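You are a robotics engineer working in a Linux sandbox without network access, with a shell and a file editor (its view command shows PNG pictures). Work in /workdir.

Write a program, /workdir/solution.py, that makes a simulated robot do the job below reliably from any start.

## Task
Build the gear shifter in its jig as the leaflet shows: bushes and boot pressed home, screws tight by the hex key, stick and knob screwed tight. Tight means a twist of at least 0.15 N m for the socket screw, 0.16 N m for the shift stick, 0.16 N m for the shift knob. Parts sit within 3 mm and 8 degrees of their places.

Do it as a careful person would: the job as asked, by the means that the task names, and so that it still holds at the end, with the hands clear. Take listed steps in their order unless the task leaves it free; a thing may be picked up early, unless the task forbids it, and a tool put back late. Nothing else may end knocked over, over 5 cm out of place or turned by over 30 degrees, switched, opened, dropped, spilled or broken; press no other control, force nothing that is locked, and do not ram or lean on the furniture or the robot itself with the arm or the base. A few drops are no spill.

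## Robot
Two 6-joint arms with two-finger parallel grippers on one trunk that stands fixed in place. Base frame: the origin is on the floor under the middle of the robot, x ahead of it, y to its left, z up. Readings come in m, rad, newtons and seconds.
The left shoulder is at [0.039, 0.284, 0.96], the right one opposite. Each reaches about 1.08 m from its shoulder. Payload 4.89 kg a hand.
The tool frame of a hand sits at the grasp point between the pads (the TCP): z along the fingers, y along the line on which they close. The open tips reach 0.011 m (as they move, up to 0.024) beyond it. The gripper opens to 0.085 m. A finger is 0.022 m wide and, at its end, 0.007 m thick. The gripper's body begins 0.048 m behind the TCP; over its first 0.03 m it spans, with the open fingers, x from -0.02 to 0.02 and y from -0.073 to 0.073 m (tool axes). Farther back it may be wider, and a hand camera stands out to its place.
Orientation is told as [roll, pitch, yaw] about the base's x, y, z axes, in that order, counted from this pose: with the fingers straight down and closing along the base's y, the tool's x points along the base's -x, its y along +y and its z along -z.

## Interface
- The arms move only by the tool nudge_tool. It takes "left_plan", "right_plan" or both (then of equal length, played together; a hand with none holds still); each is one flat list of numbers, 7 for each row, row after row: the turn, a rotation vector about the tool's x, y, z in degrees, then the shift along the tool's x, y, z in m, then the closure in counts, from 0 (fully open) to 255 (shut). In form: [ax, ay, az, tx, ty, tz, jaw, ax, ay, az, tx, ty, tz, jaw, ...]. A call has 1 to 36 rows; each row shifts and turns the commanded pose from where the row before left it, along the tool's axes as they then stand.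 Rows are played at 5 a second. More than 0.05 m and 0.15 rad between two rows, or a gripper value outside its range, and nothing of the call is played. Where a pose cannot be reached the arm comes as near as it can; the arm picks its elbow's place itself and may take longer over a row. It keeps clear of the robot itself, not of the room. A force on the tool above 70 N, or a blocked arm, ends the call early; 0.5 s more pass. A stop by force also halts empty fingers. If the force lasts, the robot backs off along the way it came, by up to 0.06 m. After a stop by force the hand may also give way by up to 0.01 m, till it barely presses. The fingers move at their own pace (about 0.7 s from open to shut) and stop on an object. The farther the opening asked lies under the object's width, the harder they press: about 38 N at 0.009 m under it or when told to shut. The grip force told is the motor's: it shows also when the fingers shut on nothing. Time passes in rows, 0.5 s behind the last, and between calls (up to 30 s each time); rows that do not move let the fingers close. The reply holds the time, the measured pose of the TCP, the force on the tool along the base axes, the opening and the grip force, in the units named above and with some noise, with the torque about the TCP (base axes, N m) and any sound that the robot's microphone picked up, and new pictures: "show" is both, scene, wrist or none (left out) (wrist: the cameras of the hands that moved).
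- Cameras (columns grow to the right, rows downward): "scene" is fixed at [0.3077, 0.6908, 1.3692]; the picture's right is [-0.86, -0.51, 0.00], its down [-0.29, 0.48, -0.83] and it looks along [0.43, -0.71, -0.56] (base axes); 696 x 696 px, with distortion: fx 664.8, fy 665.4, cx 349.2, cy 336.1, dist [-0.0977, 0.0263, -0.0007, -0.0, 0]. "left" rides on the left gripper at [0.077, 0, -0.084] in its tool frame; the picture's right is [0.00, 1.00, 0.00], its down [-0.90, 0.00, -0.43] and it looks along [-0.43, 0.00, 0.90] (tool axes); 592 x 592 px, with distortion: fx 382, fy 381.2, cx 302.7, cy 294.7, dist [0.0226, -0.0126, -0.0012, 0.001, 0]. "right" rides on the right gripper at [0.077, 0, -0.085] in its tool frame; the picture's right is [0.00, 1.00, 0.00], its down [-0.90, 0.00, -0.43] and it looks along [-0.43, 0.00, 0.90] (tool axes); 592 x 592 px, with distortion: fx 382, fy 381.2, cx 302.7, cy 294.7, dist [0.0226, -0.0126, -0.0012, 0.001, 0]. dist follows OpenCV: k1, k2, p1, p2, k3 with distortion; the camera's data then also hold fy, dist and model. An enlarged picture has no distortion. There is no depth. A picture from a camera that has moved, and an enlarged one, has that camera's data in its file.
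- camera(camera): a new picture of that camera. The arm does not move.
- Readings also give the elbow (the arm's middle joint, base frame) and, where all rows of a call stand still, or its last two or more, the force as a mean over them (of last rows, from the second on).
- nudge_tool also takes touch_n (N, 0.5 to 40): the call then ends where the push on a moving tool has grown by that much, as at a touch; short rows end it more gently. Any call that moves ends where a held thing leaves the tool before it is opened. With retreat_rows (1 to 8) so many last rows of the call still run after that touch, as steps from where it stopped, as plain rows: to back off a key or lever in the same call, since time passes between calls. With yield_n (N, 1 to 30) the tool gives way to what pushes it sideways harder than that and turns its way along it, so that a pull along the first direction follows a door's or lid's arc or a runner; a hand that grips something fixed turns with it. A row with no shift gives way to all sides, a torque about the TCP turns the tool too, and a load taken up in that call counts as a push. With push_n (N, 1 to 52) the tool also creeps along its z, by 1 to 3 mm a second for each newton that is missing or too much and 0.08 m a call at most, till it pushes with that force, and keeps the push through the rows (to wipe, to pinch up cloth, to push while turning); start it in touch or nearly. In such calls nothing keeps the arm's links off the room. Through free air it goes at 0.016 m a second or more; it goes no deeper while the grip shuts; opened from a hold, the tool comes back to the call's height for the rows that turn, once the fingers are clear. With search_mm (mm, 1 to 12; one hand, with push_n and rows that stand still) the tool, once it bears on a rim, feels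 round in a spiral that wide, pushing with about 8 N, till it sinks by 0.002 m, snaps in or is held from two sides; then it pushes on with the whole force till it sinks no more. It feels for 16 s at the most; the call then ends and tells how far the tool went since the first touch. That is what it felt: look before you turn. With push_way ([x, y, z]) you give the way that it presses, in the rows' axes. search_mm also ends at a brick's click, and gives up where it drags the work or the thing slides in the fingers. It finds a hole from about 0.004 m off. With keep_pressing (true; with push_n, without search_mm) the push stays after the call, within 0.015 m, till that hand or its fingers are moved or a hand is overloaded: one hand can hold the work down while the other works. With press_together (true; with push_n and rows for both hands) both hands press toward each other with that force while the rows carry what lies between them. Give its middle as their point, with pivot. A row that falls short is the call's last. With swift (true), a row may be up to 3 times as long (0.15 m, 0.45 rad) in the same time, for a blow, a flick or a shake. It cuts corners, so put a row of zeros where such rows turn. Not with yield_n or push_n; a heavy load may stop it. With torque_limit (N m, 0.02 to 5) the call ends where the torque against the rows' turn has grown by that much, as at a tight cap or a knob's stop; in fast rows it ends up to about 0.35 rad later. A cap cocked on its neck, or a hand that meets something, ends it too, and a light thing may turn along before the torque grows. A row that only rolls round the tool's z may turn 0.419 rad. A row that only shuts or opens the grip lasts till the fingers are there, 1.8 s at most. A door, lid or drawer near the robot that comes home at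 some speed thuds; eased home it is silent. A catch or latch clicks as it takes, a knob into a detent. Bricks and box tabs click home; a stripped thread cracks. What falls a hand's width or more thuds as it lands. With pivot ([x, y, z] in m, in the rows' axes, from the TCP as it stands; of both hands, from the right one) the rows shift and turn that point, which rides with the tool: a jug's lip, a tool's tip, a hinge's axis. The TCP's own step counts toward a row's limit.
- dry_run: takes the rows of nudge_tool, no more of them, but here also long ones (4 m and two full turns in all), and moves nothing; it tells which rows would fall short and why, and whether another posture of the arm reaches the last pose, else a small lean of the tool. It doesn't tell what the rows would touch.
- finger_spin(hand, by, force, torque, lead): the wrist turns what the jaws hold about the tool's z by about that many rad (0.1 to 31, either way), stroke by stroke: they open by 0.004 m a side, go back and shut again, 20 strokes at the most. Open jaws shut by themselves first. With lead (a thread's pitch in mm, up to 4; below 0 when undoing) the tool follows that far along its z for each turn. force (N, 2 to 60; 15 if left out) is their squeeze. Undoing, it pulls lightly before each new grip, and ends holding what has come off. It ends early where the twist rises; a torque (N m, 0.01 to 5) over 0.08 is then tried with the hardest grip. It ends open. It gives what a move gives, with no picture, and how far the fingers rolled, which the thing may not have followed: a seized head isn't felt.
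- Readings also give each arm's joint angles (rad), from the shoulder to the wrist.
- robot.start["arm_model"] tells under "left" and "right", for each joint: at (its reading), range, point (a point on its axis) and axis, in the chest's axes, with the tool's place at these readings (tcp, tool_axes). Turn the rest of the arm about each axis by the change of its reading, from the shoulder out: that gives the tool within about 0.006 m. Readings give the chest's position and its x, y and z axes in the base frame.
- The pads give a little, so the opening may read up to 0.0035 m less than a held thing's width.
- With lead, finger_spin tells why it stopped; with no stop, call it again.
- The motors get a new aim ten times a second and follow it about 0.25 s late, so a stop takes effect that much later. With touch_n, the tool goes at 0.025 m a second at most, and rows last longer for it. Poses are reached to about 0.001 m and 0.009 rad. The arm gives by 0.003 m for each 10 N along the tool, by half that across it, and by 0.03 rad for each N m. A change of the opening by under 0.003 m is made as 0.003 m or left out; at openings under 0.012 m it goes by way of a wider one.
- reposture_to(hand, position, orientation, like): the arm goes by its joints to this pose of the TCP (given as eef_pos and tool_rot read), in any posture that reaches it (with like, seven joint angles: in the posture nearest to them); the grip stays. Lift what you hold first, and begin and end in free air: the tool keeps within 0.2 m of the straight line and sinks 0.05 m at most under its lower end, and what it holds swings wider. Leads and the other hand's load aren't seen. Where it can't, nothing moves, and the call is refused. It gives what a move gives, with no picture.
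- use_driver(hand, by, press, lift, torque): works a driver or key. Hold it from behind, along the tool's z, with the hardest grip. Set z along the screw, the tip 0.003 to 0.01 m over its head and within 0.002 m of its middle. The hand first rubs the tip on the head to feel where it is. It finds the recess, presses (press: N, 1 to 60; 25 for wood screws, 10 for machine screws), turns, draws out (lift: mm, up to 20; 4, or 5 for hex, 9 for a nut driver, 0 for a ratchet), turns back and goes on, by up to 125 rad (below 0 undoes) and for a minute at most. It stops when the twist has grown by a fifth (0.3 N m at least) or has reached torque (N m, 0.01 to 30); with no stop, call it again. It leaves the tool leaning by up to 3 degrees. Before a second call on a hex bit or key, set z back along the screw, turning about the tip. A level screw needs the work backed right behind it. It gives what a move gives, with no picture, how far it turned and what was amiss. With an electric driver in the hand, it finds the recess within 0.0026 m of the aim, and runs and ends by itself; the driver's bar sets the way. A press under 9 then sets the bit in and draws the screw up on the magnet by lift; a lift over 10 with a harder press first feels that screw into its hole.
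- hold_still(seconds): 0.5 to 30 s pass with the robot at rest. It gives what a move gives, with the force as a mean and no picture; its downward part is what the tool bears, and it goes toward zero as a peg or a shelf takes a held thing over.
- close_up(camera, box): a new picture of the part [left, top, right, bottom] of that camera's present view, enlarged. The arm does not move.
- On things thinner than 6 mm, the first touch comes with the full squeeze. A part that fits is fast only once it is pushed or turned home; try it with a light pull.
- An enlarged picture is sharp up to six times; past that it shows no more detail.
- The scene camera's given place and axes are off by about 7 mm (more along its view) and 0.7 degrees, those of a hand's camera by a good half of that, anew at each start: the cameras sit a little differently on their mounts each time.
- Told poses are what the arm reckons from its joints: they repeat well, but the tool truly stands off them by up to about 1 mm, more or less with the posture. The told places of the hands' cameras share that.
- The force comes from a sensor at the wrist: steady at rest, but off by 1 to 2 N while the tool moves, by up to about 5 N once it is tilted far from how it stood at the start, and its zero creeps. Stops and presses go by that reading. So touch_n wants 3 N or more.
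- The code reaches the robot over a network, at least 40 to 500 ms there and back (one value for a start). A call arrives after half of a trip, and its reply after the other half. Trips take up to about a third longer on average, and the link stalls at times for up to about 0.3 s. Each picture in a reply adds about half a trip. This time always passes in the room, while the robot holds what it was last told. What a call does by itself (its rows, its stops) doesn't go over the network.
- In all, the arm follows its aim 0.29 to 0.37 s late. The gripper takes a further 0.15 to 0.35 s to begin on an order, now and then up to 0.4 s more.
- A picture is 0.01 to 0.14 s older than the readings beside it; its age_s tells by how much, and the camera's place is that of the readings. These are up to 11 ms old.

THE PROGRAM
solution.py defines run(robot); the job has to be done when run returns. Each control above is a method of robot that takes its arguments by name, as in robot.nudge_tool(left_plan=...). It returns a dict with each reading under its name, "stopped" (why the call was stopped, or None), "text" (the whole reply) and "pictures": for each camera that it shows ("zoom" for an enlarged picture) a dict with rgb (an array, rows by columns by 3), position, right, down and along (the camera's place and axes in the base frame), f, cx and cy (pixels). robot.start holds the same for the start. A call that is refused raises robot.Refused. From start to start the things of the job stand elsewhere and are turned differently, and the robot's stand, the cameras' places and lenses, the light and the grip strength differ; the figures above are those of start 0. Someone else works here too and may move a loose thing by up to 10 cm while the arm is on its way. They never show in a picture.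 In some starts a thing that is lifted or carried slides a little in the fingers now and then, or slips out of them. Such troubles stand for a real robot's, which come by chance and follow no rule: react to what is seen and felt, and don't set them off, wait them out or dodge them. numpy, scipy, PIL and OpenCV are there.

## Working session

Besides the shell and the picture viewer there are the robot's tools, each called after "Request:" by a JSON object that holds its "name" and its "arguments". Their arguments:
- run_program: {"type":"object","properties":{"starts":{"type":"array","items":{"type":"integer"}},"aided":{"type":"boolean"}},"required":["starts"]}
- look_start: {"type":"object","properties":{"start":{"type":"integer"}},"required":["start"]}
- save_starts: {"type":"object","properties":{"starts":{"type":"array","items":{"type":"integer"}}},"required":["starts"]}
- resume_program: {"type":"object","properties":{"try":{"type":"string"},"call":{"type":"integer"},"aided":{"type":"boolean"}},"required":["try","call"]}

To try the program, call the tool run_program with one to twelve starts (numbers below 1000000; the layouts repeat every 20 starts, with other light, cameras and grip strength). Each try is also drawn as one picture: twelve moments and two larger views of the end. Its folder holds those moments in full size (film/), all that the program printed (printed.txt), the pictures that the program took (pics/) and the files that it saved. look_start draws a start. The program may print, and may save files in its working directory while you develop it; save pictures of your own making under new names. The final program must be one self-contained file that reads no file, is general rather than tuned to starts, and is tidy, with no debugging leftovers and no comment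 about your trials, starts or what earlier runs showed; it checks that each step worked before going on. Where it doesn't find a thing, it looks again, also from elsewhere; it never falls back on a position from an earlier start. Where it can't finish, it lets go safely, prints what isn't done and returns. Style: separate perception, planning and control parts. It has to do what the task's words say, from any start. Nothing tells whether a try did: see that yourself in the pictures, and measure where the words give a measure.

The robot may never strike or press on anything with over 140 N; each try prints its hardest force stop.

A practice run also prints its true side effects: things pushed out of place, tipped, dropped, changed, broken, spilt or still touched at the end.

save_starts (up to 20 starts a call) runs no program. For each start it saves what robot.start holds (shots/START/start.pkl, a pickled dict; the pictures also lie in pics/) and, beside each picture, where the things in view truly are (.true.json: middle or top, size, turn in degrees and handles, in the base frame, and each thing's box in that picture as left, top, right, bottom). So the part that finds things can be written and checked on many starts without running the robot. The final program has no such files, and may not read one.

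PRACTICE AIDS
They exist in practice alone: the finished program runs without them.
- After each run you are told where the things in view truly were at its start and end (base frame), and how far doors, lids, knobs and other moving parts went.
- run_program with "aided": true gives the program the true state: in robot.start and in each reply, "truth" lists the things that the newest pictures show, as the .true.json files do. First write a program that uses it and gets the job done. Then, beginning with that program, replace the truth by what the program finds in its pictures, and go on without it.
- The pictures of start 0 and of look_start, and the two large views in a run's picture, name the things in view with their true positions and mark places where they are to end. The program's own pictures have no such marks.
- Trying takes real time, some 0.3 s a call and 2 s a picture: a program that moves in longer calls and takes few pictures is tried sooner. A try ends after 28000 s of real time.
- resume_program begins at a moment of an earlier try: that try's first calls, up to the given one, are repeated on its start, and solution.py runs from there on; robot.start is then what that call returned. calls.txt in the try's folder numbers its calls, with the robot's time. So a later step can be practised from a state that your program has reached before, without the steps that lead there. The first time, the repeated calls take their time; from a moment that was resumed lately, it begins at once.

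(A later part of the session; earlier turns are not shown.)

```bash
cd /workdir && cat src/40_planning.py
```

```text
# ======================================================================================
# Planning
# ======================================================================================

SHOULDERS = {"left": np.array([0.06, 0.42, 0.96]), "right": np.array([0.06, -0.42, 0.96])}
LONGEST_STRETCH = 0.803
WRIST_TURN_LIMIT = 2.92
WRIST_RADIUS = 0.065
MARGINS = np.array([1.0, 2.5, 4.5, 7.0, 10.0]) * MM
TIGHTNESS_COSTS = np.array([np.inf, 4.0, 1.6, 0.6, 0.2, 0.0])
LOOK_RISE = 60 * MM
KEY_STROKES = (120, 60)
HAND_STROKES = (180, 150, 120, 90, 60)


class Posture(NamedTuple):
    """How an arm stands for tool poses."""
    stretch: np.ndarray      # from the shoulder to the forearm's end
    wrist_turn: np.ndarray   # the last joint's angle
    heading: np.ndarray      # the direction of the arm, seen from above
    wrist: np.ndarray        # points on the axis of the joint at the forearm's end


def posture(side, poses):
    along = poses[..., :3, 2]
    wrist = poses[..., :3, 3] - 0.242 * along - SHOULDERS[side]
    swing = np.arcsin(np.minimum(0.134 / np.hypot(wrist[..., 0], wrist[..., 1]), 1))
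    heading = np.arctan2(wrist[..., 1], wrist[..., 0]) + (swing if side == "left" else -swing)
    across = np.stack([-np.sin(heading), np.cos(heading), 0 * heading], -1)
    outward = unit(np.cross(along, across))
    span = wrist - 0.1 * outward
    sideways = (span * across).sum(-1, keepdims=True) * across
    joint = np.stack([SHOULDERS[side] + span - share * sideways for share in (-0.2, 0.2, 0.6, 1.1)], -2)
    wrist_turn = np.arctan2((outward * poses[..., :3, 1]).sum(-1), -(outward * poses[..., :3, 0]).sum(-1))
    return Posture(np.linalg.norm(span - sideways, axis=-1), wrist_turn, heading, joint)


def posture_cost(side, poses, rise=0.0):
    """How awkward tool poses are, also when raised by so much; infinite where the arm can't take them."""
    raised = poses.copy()
    raised[..., 2, 3] += rise
    stretch, wrist_turn, _, _ = posture(side, poses)
    stretch = np.maximum(stretch, posture(side, raised).stretch)
    lean = np.arccos(np.clip(-poses[..., 2, 2], -1, 1))
    cost = (np.maximum(stretch - 0.76, 0) / 0.04) ** 2 + 0.12 * wrist_turn ** 2 + (lean / (35 * DEG)) ** 2
    possible = (stretch < LONGEST_STRETCH) & (np.abs(wrist_turn) < WRIST_TURN_LIMIT) & (lean < 68 * DEG)
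    return np.where(possible, cost, np.inf)


class Relief:
    """The heights of the things on the bench round a place, as a grid."""

    def __init__(self, things, centre, half=0.3, cell=1.25 * MM):
        self.things = things
        self.corner, self.cell = np.asarray(centre)[:2] - half, cell
        self.heights = np.full((int(2 * half / cell),) * 2, BENCH_HEIGHT, np.float32)
        self.grown = {}
        for thing in things:
            for solid in thing.shape.solids:
                self.add(thing.pose, solid)

    def add(self, pose, solid):
        cells = (apply(pose, solid.corners)[:, :2] - self.corner) / self.cell
        low = np.clip(np.floor(cells.min(0)), 0, len(self.heights)).astype(int)
        high = np.clip(np.ceil(cells.max(0)) + 1, 0, len(self.heights)).astype(int)
        x, y = np.meshgrid(*(self.corner[i] + self.cell * np.arange(low[i], high[i]) for i in (0, 1)), indexing="ij")
        top, bottom = np.full(x.shape, np.inf), np.full(x.shape, -np.inf)
        for plane in solid.planes @ inverse(pose) if x.size else ():
            level = -(plane[0] * x + plane[1] * y + plane[3]) / (plane[2] if abs(plane[2]) > 1e-6 else 1e-6)
            if plane[2] > -1e-6:
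                top = np.minimum(top, level)
            else:
                bottom = np.maximum(bottom, level)
        window = self.heights[low[0]:high[0], low[1]:high[1]]
        window[:] = np.maximum(window, np.where(top >= bottom, top, 0))

    def gaps(self, points, margin):
        """How far points are above whatever lies within the margin of them."""
        if margin not in self.grown:
            self.grown[margin] = widened(self.heights, max(1, round(margin / self.cell)))
        cells = np.clip(((points[..., :2] - self.corner) / self.cell + 0.5).astype(int), 0, len(self.heights) - 1)
        return points[..., 2] - self.grown[margin][cells[..., 0], cells[..., 1]]

    def whole(self):
        """A coarse relief of the whole bench."""
        return Relief(self.things, (0.8, 0), 0.75, 8 * MM)

    def clears(self, poses, skin, margin):
        """For each of these poses, whether the skin's points keep the margin."""
        return (self.gaps(skin @ poses[:, :3, :3].transpose(0, 2, 1) + poses[:, None, :3, 3], margin) > margin).all(1)

    def clears_wrist(self, side, poses):
        return (self.whole.gaps(posture(side, poses).wrist, 0.8 * WRIST_RADIUS) > WRIST_RADIUS).all(1)

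    def tightness(self, side, poses, skin):
        """A cost for how little room the hand has in each of these poses; infinite where it would touch."""
        points = skin @ poses[:, :3, :3].transpose(0, 2, 1) + poses[:, None, :3, 3]
        near_tips, kept = skin[:, 2] > -20 * MM, np.zeros(len(poses), int)
        for level, margin in enumerate(MARGINS):
            free = kept == level
            kept[free] += (self.gaps(points[free], margin) > np.where(near_tips, 0.6 * MM, margin)).all(1)
        return np.where(self.clears_wrist(side, poses), TIGHTNESS_COSTS[kept], np.inf)

    def costs(self, side, poses, skin, rise=0.0):
        """How awkward and how tight tool poses are."""
        costs = posture_cost(side, poses, rise)
        possible = np.isfinite(costs)
        costs[possible] += self.tightness(side, poses[possible], skin)
        return costs


class Grip(NamedTuple):
    """How a kind of thing is held, in mm along its axis."""
    width: float
    band: tuple      # the stretch of its side that the pads may hold
    lowest: tuple    # choices for how far down the fingertips come, the best first


GRIPS = {
    "pin": Grip(8, (2, 44), (31.5, 27, 20)), "bush": Grip(26, (11, 20), (12.5, 9)),
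    "cup": Grip(36, (0, 15), (6.2,)), "lever": Grip(14, (44, 88), (58, 70, 46)),
    "cap": Grip(36, (0, 14), (2, 4.5, 7)), "ring": Grip(34, (0, 5.5), (1,)),
    "collar": Grip(56, (0, 30), (12, 17, 22)), "plate": Grip(56, (0, 7.5), (1.2,)),
    "screw": Grip(13, (45, 52.5), (42, 44.5)), "boot": Grip(42, (0, 9), (1.5,)),
    "stick": Grip(18, (29, 72), (40, 52)), "knob": Grip(48, (16, 28), (8,)),
    "key": Grip(18, (125, 139), (116,)),
}


def approach_skin(width, gap):
    """The room that the gripper needs from open to shut on a thing of this width."""
    shut = gripper_skin(round(width) - 2)
    return np.vstack([gripper_skin(min(round(width + 2 * gap), 85)), shut[shut[:, 2] > 0]])


@functools.lru_cache(maxsize=None)
def grasps(kind, any_way):
    """Ways to hold a thing across its y axis, as (cost, the tool's pose in the thing's axes)."""
    grip, found = GRIPS[kind], []
    tip = fingertip(grip.width * MM) / MM
    pad = np.array([(x, 0, tip - back) for x in np.arange(-11, 11.5) for back in np.arange(38)])
    for pitch in np.arange(-132, 133, 6) if any_way else np.arange(-60, 61, 6):
        axes = tool_pose((0, 0, 0), (0, pitch * DEG, 0))[:3, :3]
        spots = pad @ axes.T
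        for rank, lowest in enumerate(grip.lowest):
            z = lowest - spots[:, 2].min()
            held = spots[(spots[:, 2] + z > grip.band[0]) & (spots[:, 2] + z < grip.band[1])]
            if len(held) < 20:
                continue
            tipward = np.sign(axes[0, 2])
            offsets = {held[:, 0].mean()}
            if any_way and abs(pitch) > 20:
                offsets |= {tipward * ((spots[:, 0] * tipward).max() - beyond) for beyond in (3, 5.5, 9)}
            for x in offsets:
                touching = np.count_nonzero(np.abs(held[:, 0] - x) < 3) / 6
                if touching > 2:
                    found.append((0.25 * rank + 4 / touching, make_pose(np.array([-x, 0, z]) * MM, axes)))
    return found


def likenesses(kind, pose):
    """The poses in which a thing looks as it does in this one, turned about its own axis."""
    angles = np.arange(0, 2 * np.pi, 10 * DEG) + np.arctan2(pose[2, 1], pose[2, 0]) * (tilt_of(pose) > 10 * DEG)
    if SHAPES[kind].period and kind != "lever":
        angles = (0, np.pi)
    return np.array([pose @ upright((0, 0, 0), angle) for angle in angles])


class Transfer(NamedTuple):
    """A way to move a thing: the hand, its poses at the pick and at the place, and the fingers' gap in mm."""
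    cost: float
    side: str
    pick: np.ndarray
    place: np.ndarray
    gap: float


def plan_transfer(thing, goals, rise, others, sides=("left", "right")):
    """The best way to bring a thing to one of the goal poses in one grasp, or None.

    rise is how far above the goal it has to come in.
    """
    starts = likenesses(thing.kind, thing.pose)
    at_start, at_goal = Relief(others, thing.middle), Relief(others, goals[0][:3, 3])
    keyed, best = thing.kind == "lever", None
    for side in sides:
        for gap, narrow in ((6, 0.0), (3.5, 0.8)):
            skin = approach_skin(GRIPS[thing.kind].width, gap)
            for cost, grasp in grasps(thing.kind, tilt_of(thing.pose) > 25 * DEG):
                picks = starts @ grasp
                places = goals[None] @ (inverse(thing.pose) @ picks)[:, None] if keyed else (goals @ grasp)[None]
                pick_costs = posture_cost(side, picks, LOOK_RISE) + np.where(np.abs(picks[:, 2, 1]) < 0.25, 0, np.inf)
                place_costs = posture_cost(side, places, rise)
                if cost + narrow + (pick_costs + place_costs.min(1)).min() >= (best.cost if best else np.inf):
                    continue
                for costs, poses, relief in ((pick_costs, picks, at_start), (place_costs, places, at_goal)):
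                    possible = np.isfinite(costs)
                    costs[possible] += relief.tightness(side, poses[possible], skin)
                totals = cost + narrow + pick_costs + place_costs.min(1)
                i = totals.argmin()
                if totals[i] < (best.cost if best else np.inf):
                    row = i if keyed else 0
                    best = Transfer(totals[i], side, picks[i], places[row, place_costs[row].argmin()], gap)
    return best


def between(side, start, end, shares):
    """Poses on the way between two, turned so that the last joint stays within its range."""
    angles = []
    for pose in (start, end):
        roll, pitch, yaw = tool_angles(pose)
        _, wrist_turn, heading, _ = posture(side, pose)
        guess = heading - wrist_turn
        angles.append(np.array([roll, pitch, guess + wrap(yaw - guess)]))
    return [tool_pose(start[:3, 3] + share * (end[:3, 3] - start[:3, 3]), angles[0] + share * (angles[1] - angles[0]))
            for share in shares]


def leg(side, start, end, step, turn_step):
    """The rows' poses for a move that starts and ends gently."""
    half = between(side, start, end, (0.5,))[0]
    angle = sum(np.linalg.norm(turn_vector(pose[:3, :3].T @ half[:3, :3])) for pose in (start, end))
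    count = max(np.linalg.norm(end[:3, 3] - start[:3, 3]) / step, angle / turn_step)
    if count < 0.02:
        return []
    paces = np.ones(int(np.ceil(count)) + 1)
    paces[[0, -1]] = 0.5
    return between(side, start, end, np.cumsum(paces) / paces.sum())


def within_reach(side, pose):
    """The pose, drawn in towards the shoulder as far as the arm needs it."""
    for _ in range(4):
        stretch, _, heading, _ = posture(side, pose)
        excess = max(stretch - LONGEST_STRETCH - 4 * MM, 0)
        pose = shifted(pose, -excess * np.array([np.cos(heading), np.sin(heading), 0]))
    return pose


def plan_route(side, start, end, skin, others, step=0.04):
    """Poses that lead straight up, across above everything, and straight down to the end."""
    relief = Relief(others, (0.8, 0), 0.75, 4 * MM)
    for margin in (16 * MM, 8 * MM, 4 * MM):
        for extra in np.arange(0, 0.3, 0.015):
            height = max(start[2, 3], end[2, 3]) + extra
            up, over = (shifted(pose, (height - pose[2, 3]) * UP) for pose in (start, end))
            legs = (start, up), (up, over), (over, end)
            probes = np.array([within_reach(side, pose) for ends in legs for pose in leg(side, *ends, 0.012, 0.06)] + [end])
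            astray = probes[[min(np.abs(pose - shifted(base, (pose[2, 3] - base[2, 3]) * UP))[:3].max()
                                 for base in (start, end)) > 1.5 * MM for pose in probes]]
            if relief.clears(astray, skin, margin).all() and relief.clears_wrist(side, astray).all():
                return [within_reach(side, pose) for ends in legs for pose in leg(side, *ends, step, 0.13)]
    raise Trouble("there is no free way for the arm")


def sidestep(pose, skin, others):
    """The nearest pose at this height from which the way straight up is free."""
    poses = np.array([pose] + [shifted(pose, way) for radius in (4, 8, 12, 16, 20) for way in ring_points(radius * MM, 0, 16)])
    relief = Relief(others, pose[:3, 3])
    for margin in (4 * MM, 2.5 * MM, 1 * MM):
        free = relief.clears(poses, skin, margin)
        if free.any():
            return poses[free.argmax()]
    return pose


def viewpoints(side, point, distance, others, count, slant=0.0):
    """Tool poses, as unlike each other as may be, from which the hand's camera sees a point.

    slant is the least angle between the line of sight and the vertical.
    """
    sight = np.array([-np.sin(16 * DEG), 0, np.cos(16 * DEG)])
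    heading = posture(side, tool_pose(point, (0, 0, 0))).heading
    poses = np.array([tool_pose((0, 0, 0), (0, pitch * DEG, heading + yaw * DEG))
                      for pitch in range(-36, 37, 12) for yaw in range(-150, 151, 25)])
    poses[:, :3, 3] = point - poses[:, :3, :3] @ (CAMERA_MOUNT[:3, 3] + distance * sight)
    relief, costs = Relief(others, point, 0.5, 4 * MM), posture_cost(side, poses)
    free = relief.clears(poses, gripper_skin(85), 16 * MM) & relief.clears_wrist(side, poses)
    free &= np.isfinite(costs) & (-poses[:, 2, :3] @ sight <= np.cos(slant))
    poses, costs = poses[free], costs[free]
    chosen = [costs.argmin()] if len(poses) else []
    while 0 < len(chosen) < min(count, len(poses)):
        sights = poses[:, :3, :3] @ CAMERA_MOUNT[:3, 2]
        unlike = np.min([np.linalg.norm(sights - sights[i], axis=1)
                         + 0.3 * np.linalg.norm(poses[:, :3, 1] - poses[i, :3, 1], axis=1) for i in chosen], axis=0)
        chosen.append((unlike - 0.05 * costs).argmax())
    return sorted(poses[chosen], key=lambda pose: posture(side, pose).wrist_turn)


class Stroke(NamedTuple):
    """A clockwise turn about a vertical axis: the tool's pose at its start, and its angle."""
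    cost: float
    start: np.ndarray
    angle: float


def plan_stroke(side, tool, point, skin, relief, angles):
    """The best stroke for a tool that stands to the vertical through the point as it does in this pose.

    Far from the shoulder the tool has to lean, and only part of the full circle is within reach.
    """
    poses = np.array([turned_about(tool, point, -UP * angle) for angle in np.arange(0, 360, 10) * DEG])
    costs, best = relief.costs(side, poses, skin, 12 * MM), Stroke(np.inf, tool, 0.0)
    for angle in angles:
        worst = np.max([np.roll(costs, -i) for i in range(angle // 10 + 1)], axis=0) + 400 / angle
        if worst.min() < best.cost:
            best = Stroke(worst.min(), poses[worst.argmin()], angle * DEG)
    return best


def plan_key_grasp(key, screws, others):
    """The way to hold the key that suits the holder and all the screws best, or None.

    The camera has to be on the side from which it sees the key's tip past the handle.
    """
    best, skin = None, approach_skin(GRIPS["key"].width, 6)
    at_key, at_screws = Relief(others, key.middle), Relief(others, screws[0].middle)
    heads = [apply(screw.pose, screw.shape.height * UP) for screw in screws]
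    for side in SHOULDERS:
        for cost, grasp in grasps("key", False):
            picks = likenesses("key", key.pose) @ grasp
            costs = at_key.costs(side, picks, skin, LOOK_RISE)
            if grasp[2, 0] < -np.sin(10 * DEG) and np.isfinite(costs.min()):
                strokes = [plan_stroke(side, upright(head) @ grasp, head, skin, at_screws, KEY_STROKES) for head in heads]
                cost += costs.min() + np.mean([stroke.cost for stroke in strokes])
                if cost < (best.cost if best else np.inf):
                    best = Transfer(cost, side, picks[costs.argmin()], strokes[0].start, 6)
    return best


def plan_twirl(thing, others):
    """The hand and the stroke for screwing on a thing that stands on its thread, or None."""
    relief, skin = Relief(others, thing.middle), approach_skin(GRIPS[thing.kind].width, 5)
    plans = [(plan_stroke(side, thing.pose @ grasp, thing.middle, skin, relief, HAND_STROKES), cost, side)
             for side in SHOULDERS for cost, grasp in grasps(thing.kind, False) if grasp[2, 0] < 0.01]
    stroke, _, side = min(plans, key=lambda plan: plan[0].cost + plan[1])
    return (side, stroke) if np.isfinite(stroke.cost) else None


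def plan_press(side, point, opening, others):
    """The best tool pose that has the lowest edges of the fingertips on a point, or None."""
    poses = np.array([tool_pose((0, 0, 0), (0, pitch * DEG, yaw * DEG))
                      for pitch in range(-42, 43, 6) for yaw in range(0, 360, 15)])
    edges = np.outer(np.sign(-poses[:, 2, 0].round(6)), (PAD_HALF_WIDTH, 0, 0)) + fingertip(opening) * UP
    poses[:, :3, 3] = point - np.einsum("nij,nj->ni", poses[:, :3, :3], edges)
    costs = Relief(others, point).costs(side, poses, gripper_skin(round(opening / MM)), 30 * MM)
    return poses[costs.argmin()] if np.isfinite(costs.min()) else None


def centred(kind, hold):
    """A thing's pose in the tool frame once the pads have drawn it to their middle and squared it."""
    axis = unit(hold[:3, 2] * (1, 0, 1))
    if SHAPES[kind].period and kind != "lever":
        side = np.array([0, np.sign(hold[1, 1]), 0])
    else:
        side = unit(np.cross(axis, hold[:3, 0]))
    grip = np.array([0, 0, np.mean(GRIPS[kind].band) * MM])
    axes = np.column_stack([np.cross(side, axis), side, axis])
    return make_pose(apply(hold, grip) * (1, 0, 1) - axes @ grip, axes)
```

```bash
cd /workdir && cat src/50_control.py src/60_job.py; cat dev.py lg.sh
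```

```text
# ======================================================================================
# Control
# ======================================================================================

JAW_OPENINGS = np.array([0, 8.3, 18.4, 35.2, 52.5, 68.5, 85.1]) * MM
JAW_COUNTS = (255, 230, 200, 150, 100, 50, 0)
GIVE_PER_NEWTON = 0.3 * MM
PARKING = {"left": (0.42, 0.46, 1.08), "right": (0.42, -0.46, 1.08)}


class Arm:
    """One arm with its gripper and camera. Poses are in the frame in which its camera's place is told."""

    def __init__(self, robot, side):
        self.robot, self.side = robot, side
        self.shift, self.twist, self.correction = np.zeros(3), np.eye(3), np.eye(4)
        self.jaw, self.load, self.hold = 0, None, None
        self.note(robot.start)
        self.lens = {key: robot.start["pictures"][side][key] for key in ("f", "cx", "cy")}
        self.picture_size = len(robot.start["pictures"][side]["rgb"])
        self.view_of(robot.start["pictures"][side])

    def note(self, reply):
        self.told = tool_pose(reply[self.side + "_eef_pos"], reply[self.side + "_tool_rot"])
        self.force = np.array(reply[self.side + "_contact_force"], float)
        self.torque = np.array(reply[self.side + "_wrist_torque"], float)
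        self.opening, self.stopped = float(reply[self.side + "_opening"]), reply.get("stopped")
        self.carry_load()

    def carry_load(self):
        if self.load is not None:
            self.load.pose = self.pose @ self.hold

    @property
    def pose(self):
        return make_pose(self.told[:3, 3] + self.shift, self.twist @ self.told[:3, :3])

    def view_of(self, picture):
        view = View(picture, self.correction, self.side, self.opening)
        self.shift, self.twist = view.tool[:3, 3] - self.told[:3, 3], view.tool[:3, :3] @ self.told[:3, :3].T
        self.carry_load()
        return view

    def look(self):
        reply = self.robot.camera(camera=self.side)
        return self.view_of(reply["pictures"][self.side])

    def close_up(self, points):
        """An enlarged picture that takes in these points."""
        local = apply(inverse(self.pose @ CAMERA_MOUNT @ self.correction), points)
        pixels = self.lens["f"] * local[:, :2] / local[:, 2:] + (self.lens["cx"], self.lens["cy"])
        low, high = (np.clip(bound, 0, self.picture_size) for bound in (pixels.min(0), pixels.max(0)))
        size = int(np.clip((high - low).max(), 100, self.picture_size))
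        left, top = np.clip((low + high - size) / 2, 0, self.picture_size - size).astype(int).tolist()
        reply = self.robot.close_up(camera=self.side, box=[left, top, left + size, top + size])
        return self.view_of(reply["pictures"]["zoom"])

    def play(self, poses, rest=0, **options):
        """Moves through the poses, then stands for so many rows. Tells whether nothing stopped it."""
        rows, last = [], self.pose
        for pose in poses:
            step, last = inverse(last) @ pose, pose
            rows.append([*(turn_vector(step[:3, :3]) / DEG), *step[:3, 3], self.jaw])
        rows += [[0] * 6 + [self.jaw]] * max(rest, not rows)
        for first in range(0, len(rows), 36):
            plan = np.ravel(rows[first:first + 36]).astype(float).tolist()
            self.note(self.robot.nudge_tool(**{self.side + "_plan": plan}, **options))
            if self.stopped:
                return False
        return True

    def slide(self, pose, step=0.02, rest=0, **options):
        return self.play(leg(self.side, self.pose, pose, step, 0.1), rest, **options)

    def skin(self):
        """Points all over the hand and what it holds."""
        skin = gripper_skin(round(max(self.opening, np.interp(self.jaw, JAW_COUNTS[::-1], JAW_OPENINGS[::-1])) / MM))
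        return skin if self.load is None else np.vstack([skin, apply(self.hold, self.load.shape.corners)])

    def travel(self, pose, others, rest=1):
        """Goes to a pose over the other things."""
        step = 0.04 if self.load is None else 0.03
        return self.play(plan_route(self.side, self.pose, pose, self.skin(), others, step), rest)

    def settle(self, pose, tolerance=0.3 * MM):
        """Works the tool onto a pose against the joints' friction."""
        for _ in range(4):
            miss = inverse(self.pose) @ pose
            if np.linalg.norm(miss[:3, 3]) < tolerance and np.linalg.norm(turn_vector(miss[:3, :3])) < 0.5 * DEG:
                break
            self.slide(pose)

    def set_jaws(self, opening):
        """The opening that the next moves will ask for."""
        self.jaw = int(round(np.interp(opening, JAW_OPENINGS, JAW_COUNTS)))

    def move_jaws(self, opening):
        self.set_jaws(opening)
        self.play([], rest=2)


# ======================================================================================
# The job
# ======================================================================================

SURVEY_PLACES = {"left": ((0.76, 0.10), (0.76, 0.36)), "right": ((0.76, -0.38), (0.76, -0.12))}
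ON_BENCH = (3, 3, 0.3, 0.05, 0.05, 4)
IN_HOLDER = (1, 1, 0.3, 0.5, 0.5, 3)


def box_round(thing, margin):
    corners = apply(thing.pose, thing.shape.corners)
    return box_corners(*zip(corners.min(0) - (margin, margin, 0), corners.max(0) + (margin, margin, 0)))


class Workplace:
    """The arms, and what is known of the things on the bench."""

    def __init__(self, robot):
        self.robot, self.things = robot, []
        self.arms = {side: Arm(robot, side) for side in SHOULDERS}
        self.jig = self.holder = None

    def others(self, *without):
        return [thing for top in self.things for thing in top.family() if thing not in without]

    def park(self, side):
        arm = self.arms[side]
        place = tool_pose(PARKING[side], (0, 0, 0))
        if np.linalg.norm(arm.pose[:3, 3] - place[:3, 3]) > 0.02:
            arm.travel(place, self.others(arm.load), rest=0)

    def use(self, side):
        """The arm of that side, with the other one out of the way."""
        self.park("left" if side == "right" else "right")
        return self.arms[side]

    def overview(self, shift=(0, 0)):
        """Pictures of the whole bench from above."""
        views = []
        for stop in range(2):
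            for side in sorted(self.arms, key=lambda side: -abs(SURVEY_PLACES[side][stop][1])):
                arm = self.arms[side]
                arm.set_jaws(FULL_OPENING)
                place = tool_pose((*np.add(SURVEY_PLACES[side][stop], shift), 1.12), (0, 2 * DEG, 0))
                arm.travel(within_reach(side, place), self.others(arm.load))
                views.append(arm.look())
        return views

    def survey(self):
        views = self.overview()
        leaflet = detect_leaflet(views)
        self.things += [leaflet] if leaflet else []
        self.jig = detect(views, "jig", self.others())[0][1]
        self.things.append(self.jig)
        self.holder = detect(views, "holder", self.others())[0][1]
        self.things.append(self.holder)
        for side in self.arms:
            self.calibrate(side)
        for view in views:
            view.correction = self.arms[view.hand].correction
        self.things.remove(self.holder)
        for kind in ("holder",) + LOOSE_KINDS:
            finds = detect(views, kind, self.others())
            if kind == "lever":
                finds += detect(views, kind, self.others(), SHAPES[kind].toppled_poses)
            score, thing = max(finds, key=lambda find: find[0])
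            print(kind, round(score, 2), thing.middle.round(3))
            self.things.append(thing)
        self.holder = next(t for t in self.things if t.kind == "holder")

    def calibrate(self, side):
        """Finds how the hand's camera sits on its mount, from pictures of the jig from several sides."""
        arm, views = self.use(side), []
        for pose in viewpoints(side, self.jig.pose[:3, 3], 0.21, self.others(), 5):
            arm.travel(pose, self.others(), rest=2)
            views.append(arm.close_up(apply(self.jig.pose, box_corners((-85, 85), (-45, 45), (-22, 0)) * MM)))
        arm.correction = calibrated(views, self.jig, self.others())

    def sight(self, arm, thing):
        """Takes a close look at a thing from where the hand is. Returns the share of its edges found."""
        view = arm.close_up(box_round(thing, 30 * MM if thing.carrier else 15 * MM))
        if thing.carrier:
            home_in(view, thing.carrier, 8 * MM, 1.5 * DEG, self.others())
            refine([view], thing.carrier, (3, 3, 0.3, 0.05, 0.05, 1), self.others())
            home_in(view, thing, 2 * MM, 5 * DEG, self.others())
            return refine([view], thing, IN_HOLDER, self.others())
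        home_in(view, thing, 12 * MM, 6 * DEG, self.others())
        return refine([view], thing, ON_BENCH, self.others())

    def take(self, thing, goals, rise):
        plan = plan_transfer(thing, goals, rise, self.others(thing))
        arm = self.use(plan.side)
        arm.set_jaws(FULL_OPENING)
        arm.travel(shifted(plan.pick, LOOK_RISE * UP), self.others(), rest=2)
        self.sight(arm, thing)
        plan = plan_transfer(thing, goals, rise, self.others(thing), (plan.side,))
        print("plan", thing.kind, plan.side, round(plan.cost, 2), plan.gap, np.degrees(tool_angles(plan.pick)), np.degrees(tool_angles(plan.place)))
        width = GRIPS[thing.kind].width * MM
        arm.set_jaws(width + 2 * plan.gap * MM)
        above = apply(thing.pose, thing.shape.corners)[:, 2].max() - plan.pick[2, 3] + 30 * MM
        arm.travel(shifted(plan.pick, above * UP), self.others(), rest=0)
        arm.settle(shifted(plan.pick, above * UP))
        arm.slide(plan.pick, 5 * MM, touch_n=8)
        arm.settle(plan.pick, 0.5 * MM)
        arm.move_jaws(max(width - 12 * MM, 0))
        thing.ride_on(None)
        if thing not in self.things:
            self.things.append(thing)
        arm.load, arm.hold = thing, centred(thing.kind, inverse(arm.pose) @ thing.pose)
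        arm.slide(shifted(arm.pose, 38 * MM * UP), 8 * MM)
        return arm, plan

    def hover(self, arm, goals, rise):
        thing = arm.load
        skin = approach_skin(GRIPS[thing.kind].width, 3.5)
        best, cost = best_of(arm.side, goals @ inverse(arm.hold), skin, Relief(self.others(thing), goals[0][:3, 3]), rise)
        seat = inverse(self.jig.pose) @ goals[best]
        arm.travel(shifted(goals[best] @ inverse(arm.hold), rise * UP), self.others(thing), rest=2)
        view = arm.close_up(np.vstack([box_round(thing, 5 * MM), apply(self.jig.pose, box_corners((-42, 42), (-28, 28), (0,)) * MM)]))
        fit_in_hand(view, thing, arm.pose, self.others())
        arm.hold = inverse(arm.pose) @ thing.pose
        refine([view], self.jig, (1, 1, 0.5, 0.1, 0.1, 0.3), self.others())
        return seat

    def let_go(self, arm, seat):
        thing, arm.load = arm.load, None
        arm.move_jaws(GRIPS[thing.kind].width * MM + 8 * MM)
        self.things.remove(thing)
        thing.pose = self.jig.pose @ seat
        thing.ride_on(self.jig)
        arm.slide(shifted(arm.pose, 30 * MM * UP), 10 * MM)


"""dev harness: logs calls and fits"""
import sys, time, pickle, os, traceback
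import numpy as np, cv2
from PIL import Image
import core as C
from dv import draw, fmt
np.set_printoptions(precision=2,suppress=True,linewidth=200)
class Rec:
    def __init__(s,robot,n0=0): s.r=robot; s.start=robot.start; s.Refused=robot.Refused; s.n=n0; s.t=0; s.truth=None; s.last=None
    def __getattr__(s,name):
        def f(**kw):
            r=getattr(s.r,name)(**kw); s.n+=1; s.last=r
            s.t=r.get('time_s',s.t)
            if r.get('truth'): s.truth=r['truth']
            side='left' if ('left_plan' in kw or kw.get('hand')=='left') else 'right'
            if name in('camera','close_up'): print('  #%d %s %s'%(s.n,name,kw.get('camera')))
            else:
                plan=kw.get(side+'_plan'); o={k:v for k,v in kw.items() if not k.endswith('_plan')}
                d=''
                if plan is not None:
                    p=np.reshape(plan,(-1,7)); d='%dr j%d'%(len(p),p[-1,6])
                txt=r.get('text','')
                extra=' | '.join(l for l in txt.split('\n') if not any(l.startswith(k) for k in('left_','right_','time_s','chest','left joints','right joints')) and l.strip())
                print('  #%d t%.1f %s %s %s -> %s %s F%s T%s o%.1f g%.0f %s'%(s.n,s.t,side[0].upper(),d or name,o or '',(np.array(r[side+'_eef_pos'])*1000).round(1),np.degrees(r[side+'_tool_rot']).round(1),np.round(r[side+'_contact_force'],1),np.round(r[side+'_wrist_torque'],2),r[side+'_opening']*1000,r[side+'_grip_force'],extra[:400]))
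            return r
        return f
REC=[None]
def start(robot,overlays=True,n0=0):
    sys.stdout=open('log.txt','w',buffering=1)
    r=Rec(robot,n0); REC[0]=r
    orig=C.refine
    def refine(views,thing,*a,**k):
        before=thing.pose
        s=orig(views,thing,*a,**k)
        print('    fit %s %.2f %s moved %s'%(thing.kind,s,fmt(thing.pose),((C.apply(thing.pose,thing.shape.middle)-C.apply(before,thing.shape.middle))*1000).round(2)))
        if overlays:
            os.makedirs('ov',exist_ok=True)
            others=k.get('others',a[1] if len(a)>1 else ())
            v=views[-1]
            if not hasattr(v,'img'): v.img=v.rgb.copy(); v.n=r.n; v.k=len(os.listdir('ov'))
            draw(v,[thing],others,img=v.img,col=(255,0,255) if thing.kind=='jig' else (0,255,0))
            Image.fromarray(v.img).save('ov/%04d_%03d.jpg'%(v.n,v.k),quality=92)
        return s
    C.refine=refine
    return r
def save(job,name):
    robot=job.robot
    job.robot=None
    for a in job.arms.values(): a.robot=None
    pickle.dump((job,robot.n),open(name+'.pkl','wb'))
    job.robot=robot
    for a in job.arms.values(): a.robot=robot
    print('== saved',name,'at call',robot.n,'cpu %.0f'%time.process_time())
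def load(path,robot):
    job,n=pickle.load(open(path,'rb'))
    robot.n=n; job.robot=robot
    for a in job.arms.values(): a.robot=robot
    for t in job.others(): t.shape=C.SHAPES[t.kind]
    return job
#!/bin/sh
# lg.sh run [from-pattern] : compact log
awk -v p="$2" 'p==""||$0~p{f=1} f' runs/$1/log.txt | sed -e 's/joints allow a turn about the tool.s z of: \[[^]]*\]//' -e 's/the force on the tool changed by as much as was asked.*/TOUCH/' -e 's/ (right hand)//;s/ (left hand)//' -e 's/  */ /g' -e 's/\[ /[/g' -e "s/'push_way': \[[^]]*\]/way/" | cut -c1-${W:-230}
```

```bash
cd /workdir && cat solution.py; ls runs; cat dv.py; ls runs/013*/
```

```text
import sys, os; sys.path.insert(0,'/workdir')
import dev, core as C, numpy as np
from core import *
from dv import fmt
def run(robot):
    robot=dev.start(robot)
    job=dev.load('/workdir/runs/011_start7/keyend.pkl',robot)
    for a in job.arms.values(): a.note(robot.start)
    arm=job.arms['right']; key=arm.load
    screw=[t for t in job.jig.riders if t.kind=='screw'][-1]
    head=apply(screw.pose,(0,0,53*MM))+(0.3*MM,0.4*MM,0)
    yaw=yaw_of(key.pose)
    rel=lambda: fmt(inverse(upright(head,yaw))@key.pose)
    start=upright(head+(0.2*MM,0.6*MM,0),yaw)@inverse(arm.hold)
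    depth=-7.4*MM; ang=0
    for n in range(14):
        top=shifted(start,(depth+8*MM)*UP)
        up=shifted(arm.pose,(top[2,3]-arm.pose[2,3])*UP)
        rows=leg(arm.side,arm.pose,up,5*MM,0.1)+[turned_about(top,head,-UP*a*DEG) for a in np.linspace(ang,0,int(ang/8.2)+2)[1:]]+[top]
        rows+=[shifted(top,-d*MM*UP) for d in (2.5,5,7.5,9)]
        arm.play(rows)
        print('in',rel())
        down=(-arm.pose[2,:3]).tolist()
        ok=arm.play([turned_about(arm.pose,head,-UP*a*DEG) for a in np.linspace(0,120,16)[1:]],push_n=6,push_way=down,torque_limit=0.12)
        ang=wrap(yaw-yaw_of(key.pose))/DEG
        depth=key.pose[2,3]-head[2]
        print('turned',rel())
        if not ok: break
    arm.play([],rest=4)
    for k in range(40):
        if wrap(yaw-yaw_of(key.pose))>115*DEG:
            top=shifted(start,(depth+8*MM)*UP)
            up=shifted(arm.pose,(top[2,3]-arm.pose[2,3])*UP)
            ang=wrap(yaw-yaw_of(key.pose))/DEG
            arm.play([turned_about(arm.pose,head,UP*(2+abs(arm.torque[2])*4)*DEG)],rest=2)
            ang=wrap(yaw-yaw_of(key.pose))/DEG
            up=shifted(arm.pose,(top[2,3]-arm.pose[2,3])*UP)
            rows=leg(arm.side,arm.pose,up,5*MM,0.1)+[turned_about(top,head,-UP*a*DEG) for a in np.linspace(ang,ang-120,16)[1:]]
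            rows+=[shifted(rows[-1],-d*MM*UP) for d in (0,2.5,5,7.5,9)]
            arm.play(rows); print('re',rel())
        arm.play([turned_about(arm.pose,head,-UP*(2 if k<12 else 4)*DEG)],rest=3)
        print('step',rel())
        if abs(arm.torque[2])>1.5 or 'crack' in robot.last['text']: break
    dev.save(job,'keyend')
002_start2
003_start2
004_start2
005_start13
005_start15
005_start2
006_start0
006_start1
006_start2
006_start3
006_start4
006_start5
006_start6
006_start7
006_start8
006_start9
007_start1
007_start5
008_start1
009_start1
010_start0
010_start2
010_start7
010_start8
011_start7
012_start7
013_start7
"""dev helpers for offline work"""
import json, pickle, glob, os, time
import numpy as np, cv2
from PIL import Image
import core as C
from core import *
def pic(path):
    path=path[:-4] if path.endswith('.png') else path
    d=json.load(open(path+'.json'))
    d={k:(np.array(v) if isinstance(v,list) else v) for k,v in d.items()}
    d['rgb']=np.array(Image.open(path+'.png').convert('RGB'))
    return d
def draw(view,things,others=(),k=1,col=(0,255,0),img=None):
    if img is None: img=cv2.resize(view.rgb,None,fx=k,fy=k,interpolation=cv2.INTER_CUBIC)
    fam=[t for x in things for t in x.family() if t.kind!='leaflet']
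    if fam:
        p,_=visible_edges(view,fam,others)
        for u,v in (view.project(p)+0.5)*k-0.5:
            if 0<=u<img.shape[1]-1 and 0<=v<img.shape[0]-1: img[int(round(v)),int(round(u))]=col
    return img
def sheet(imgs,cols,out='view/a.png'):
    h=max(i.shape[0] for i in imgs); w=max(i.shape[1] for i in imgs)
    rows=(len(imgs)+cols-1)//cols
    S=np.zeros((rows*h,cols*w,3),np.uint8)
    for n,i in enumerate(imgs): S[n//cols*h:n//cols*h+i.shape[0],n%cols*w:n%cols*w+i.shape[1]]=i
    Image.fromarray(S).save(out)
def fmt(pose):
    r=Rotation.from_matrix(pose[:3,:3]).as_euler('xyz',degrees=True)
    return '(%.1f %.1f %.1f | %.1f %.1f %.1f)'%(*(pose[:3,3]*1000),*r)
NAMES={'ball lever':'lever','blue pivot cap':'cap','brass thrust ring':'ring','dowel pin':'pin','dust boot':'boot','red collar':'collar','retainer plate':'plate','shift stick':'stick','socket screw':'screw','white pivot cup':'cup','yellow mount bush':'bush','shift knob':'knob'}
def truth(s):
    seen={}
    for c in ('scene','left','right'):
        for t in json.load(open(f'shots/{s}/pics/000_{c}.true.json'))['things']:
            seen[(t['name'],tuple(t['centre']))]=t
    out={}
    for t in seen.values(): out.setdefault(NAMES.get(t['name'],t['name']),[]).append(t)
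    return out
calls.txt
film
film.png
keyend.pkl
log.txt
printed.txt
solution.py
```

```bash
cd /workdir && ls start0/pics view | head -80; cat t4.py; nproc; free -g
```

```text
start0/pics:
000_left.json
000_left.png
000_right.json
000_right.png
000_scene.json
000_scene.png

view:
a.png
b.png
sc0.png
sc12.png
sc16.png
sc4.png
sc8.png
scall.png
from dv import *
import sys
for k in SHAPES:
    if k not in('jig','holder','leaflet'): print(k,[round(tilt_of(p)/DEG) for p in SHAPES[k].toppled_poses],end='; ')
print()
imgs=[]
for s in map(int,sys.argv[1:]):
    T=truth(s); st=pickle.load(open(f'shots/{s}/start.pkl','rb'))
    views=[View(st['pictures'][c],hand=c) for c in('left','right')]
    t0=time.time(); known=[]; out=[]
    L=detect_leaflet(views)
    if L: known.append(L)
    for k in ('jig','holder')+LOOSE_KINDS:
        f=detect(views,k,[t for x in known for t in x.family()])
        if f:
            sc,th=f[0]
            e='' if k not in T else '%.0f'%(np.linalg.norm(th.middle[:2]-T[k][0]['centre'][:2])*1000)
            if k=='holder': e='%.0f'%(np.linalg.norm(th.riders[8].middle[:2]-T['ring'][0]['centre'][:2])*1000)
            out.append('%s %.2f/%s'%(k,sc,e))
            if sc>0.3: known.append(th)
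        else: out.append(k+' -')
    print(s,'%.1fs'%(time.time()-t0),L and fmt(L.pose),' '.join(out))
    for v in views:
        im=draw(v,known)
        if L: cv2.polylines(im,[v.project(apply(L.pose,np.array([[0,-.21,0],[0,.21,0]]))).astype(np.int32)],False,(255,0,255),1)
        imgs.append(im)
sheet(imgs[:6],3)
2
               total        used        free      shared  buff/cache   available
Mem:               3           0           3           0           0           3
Swap:              0           0           0
```

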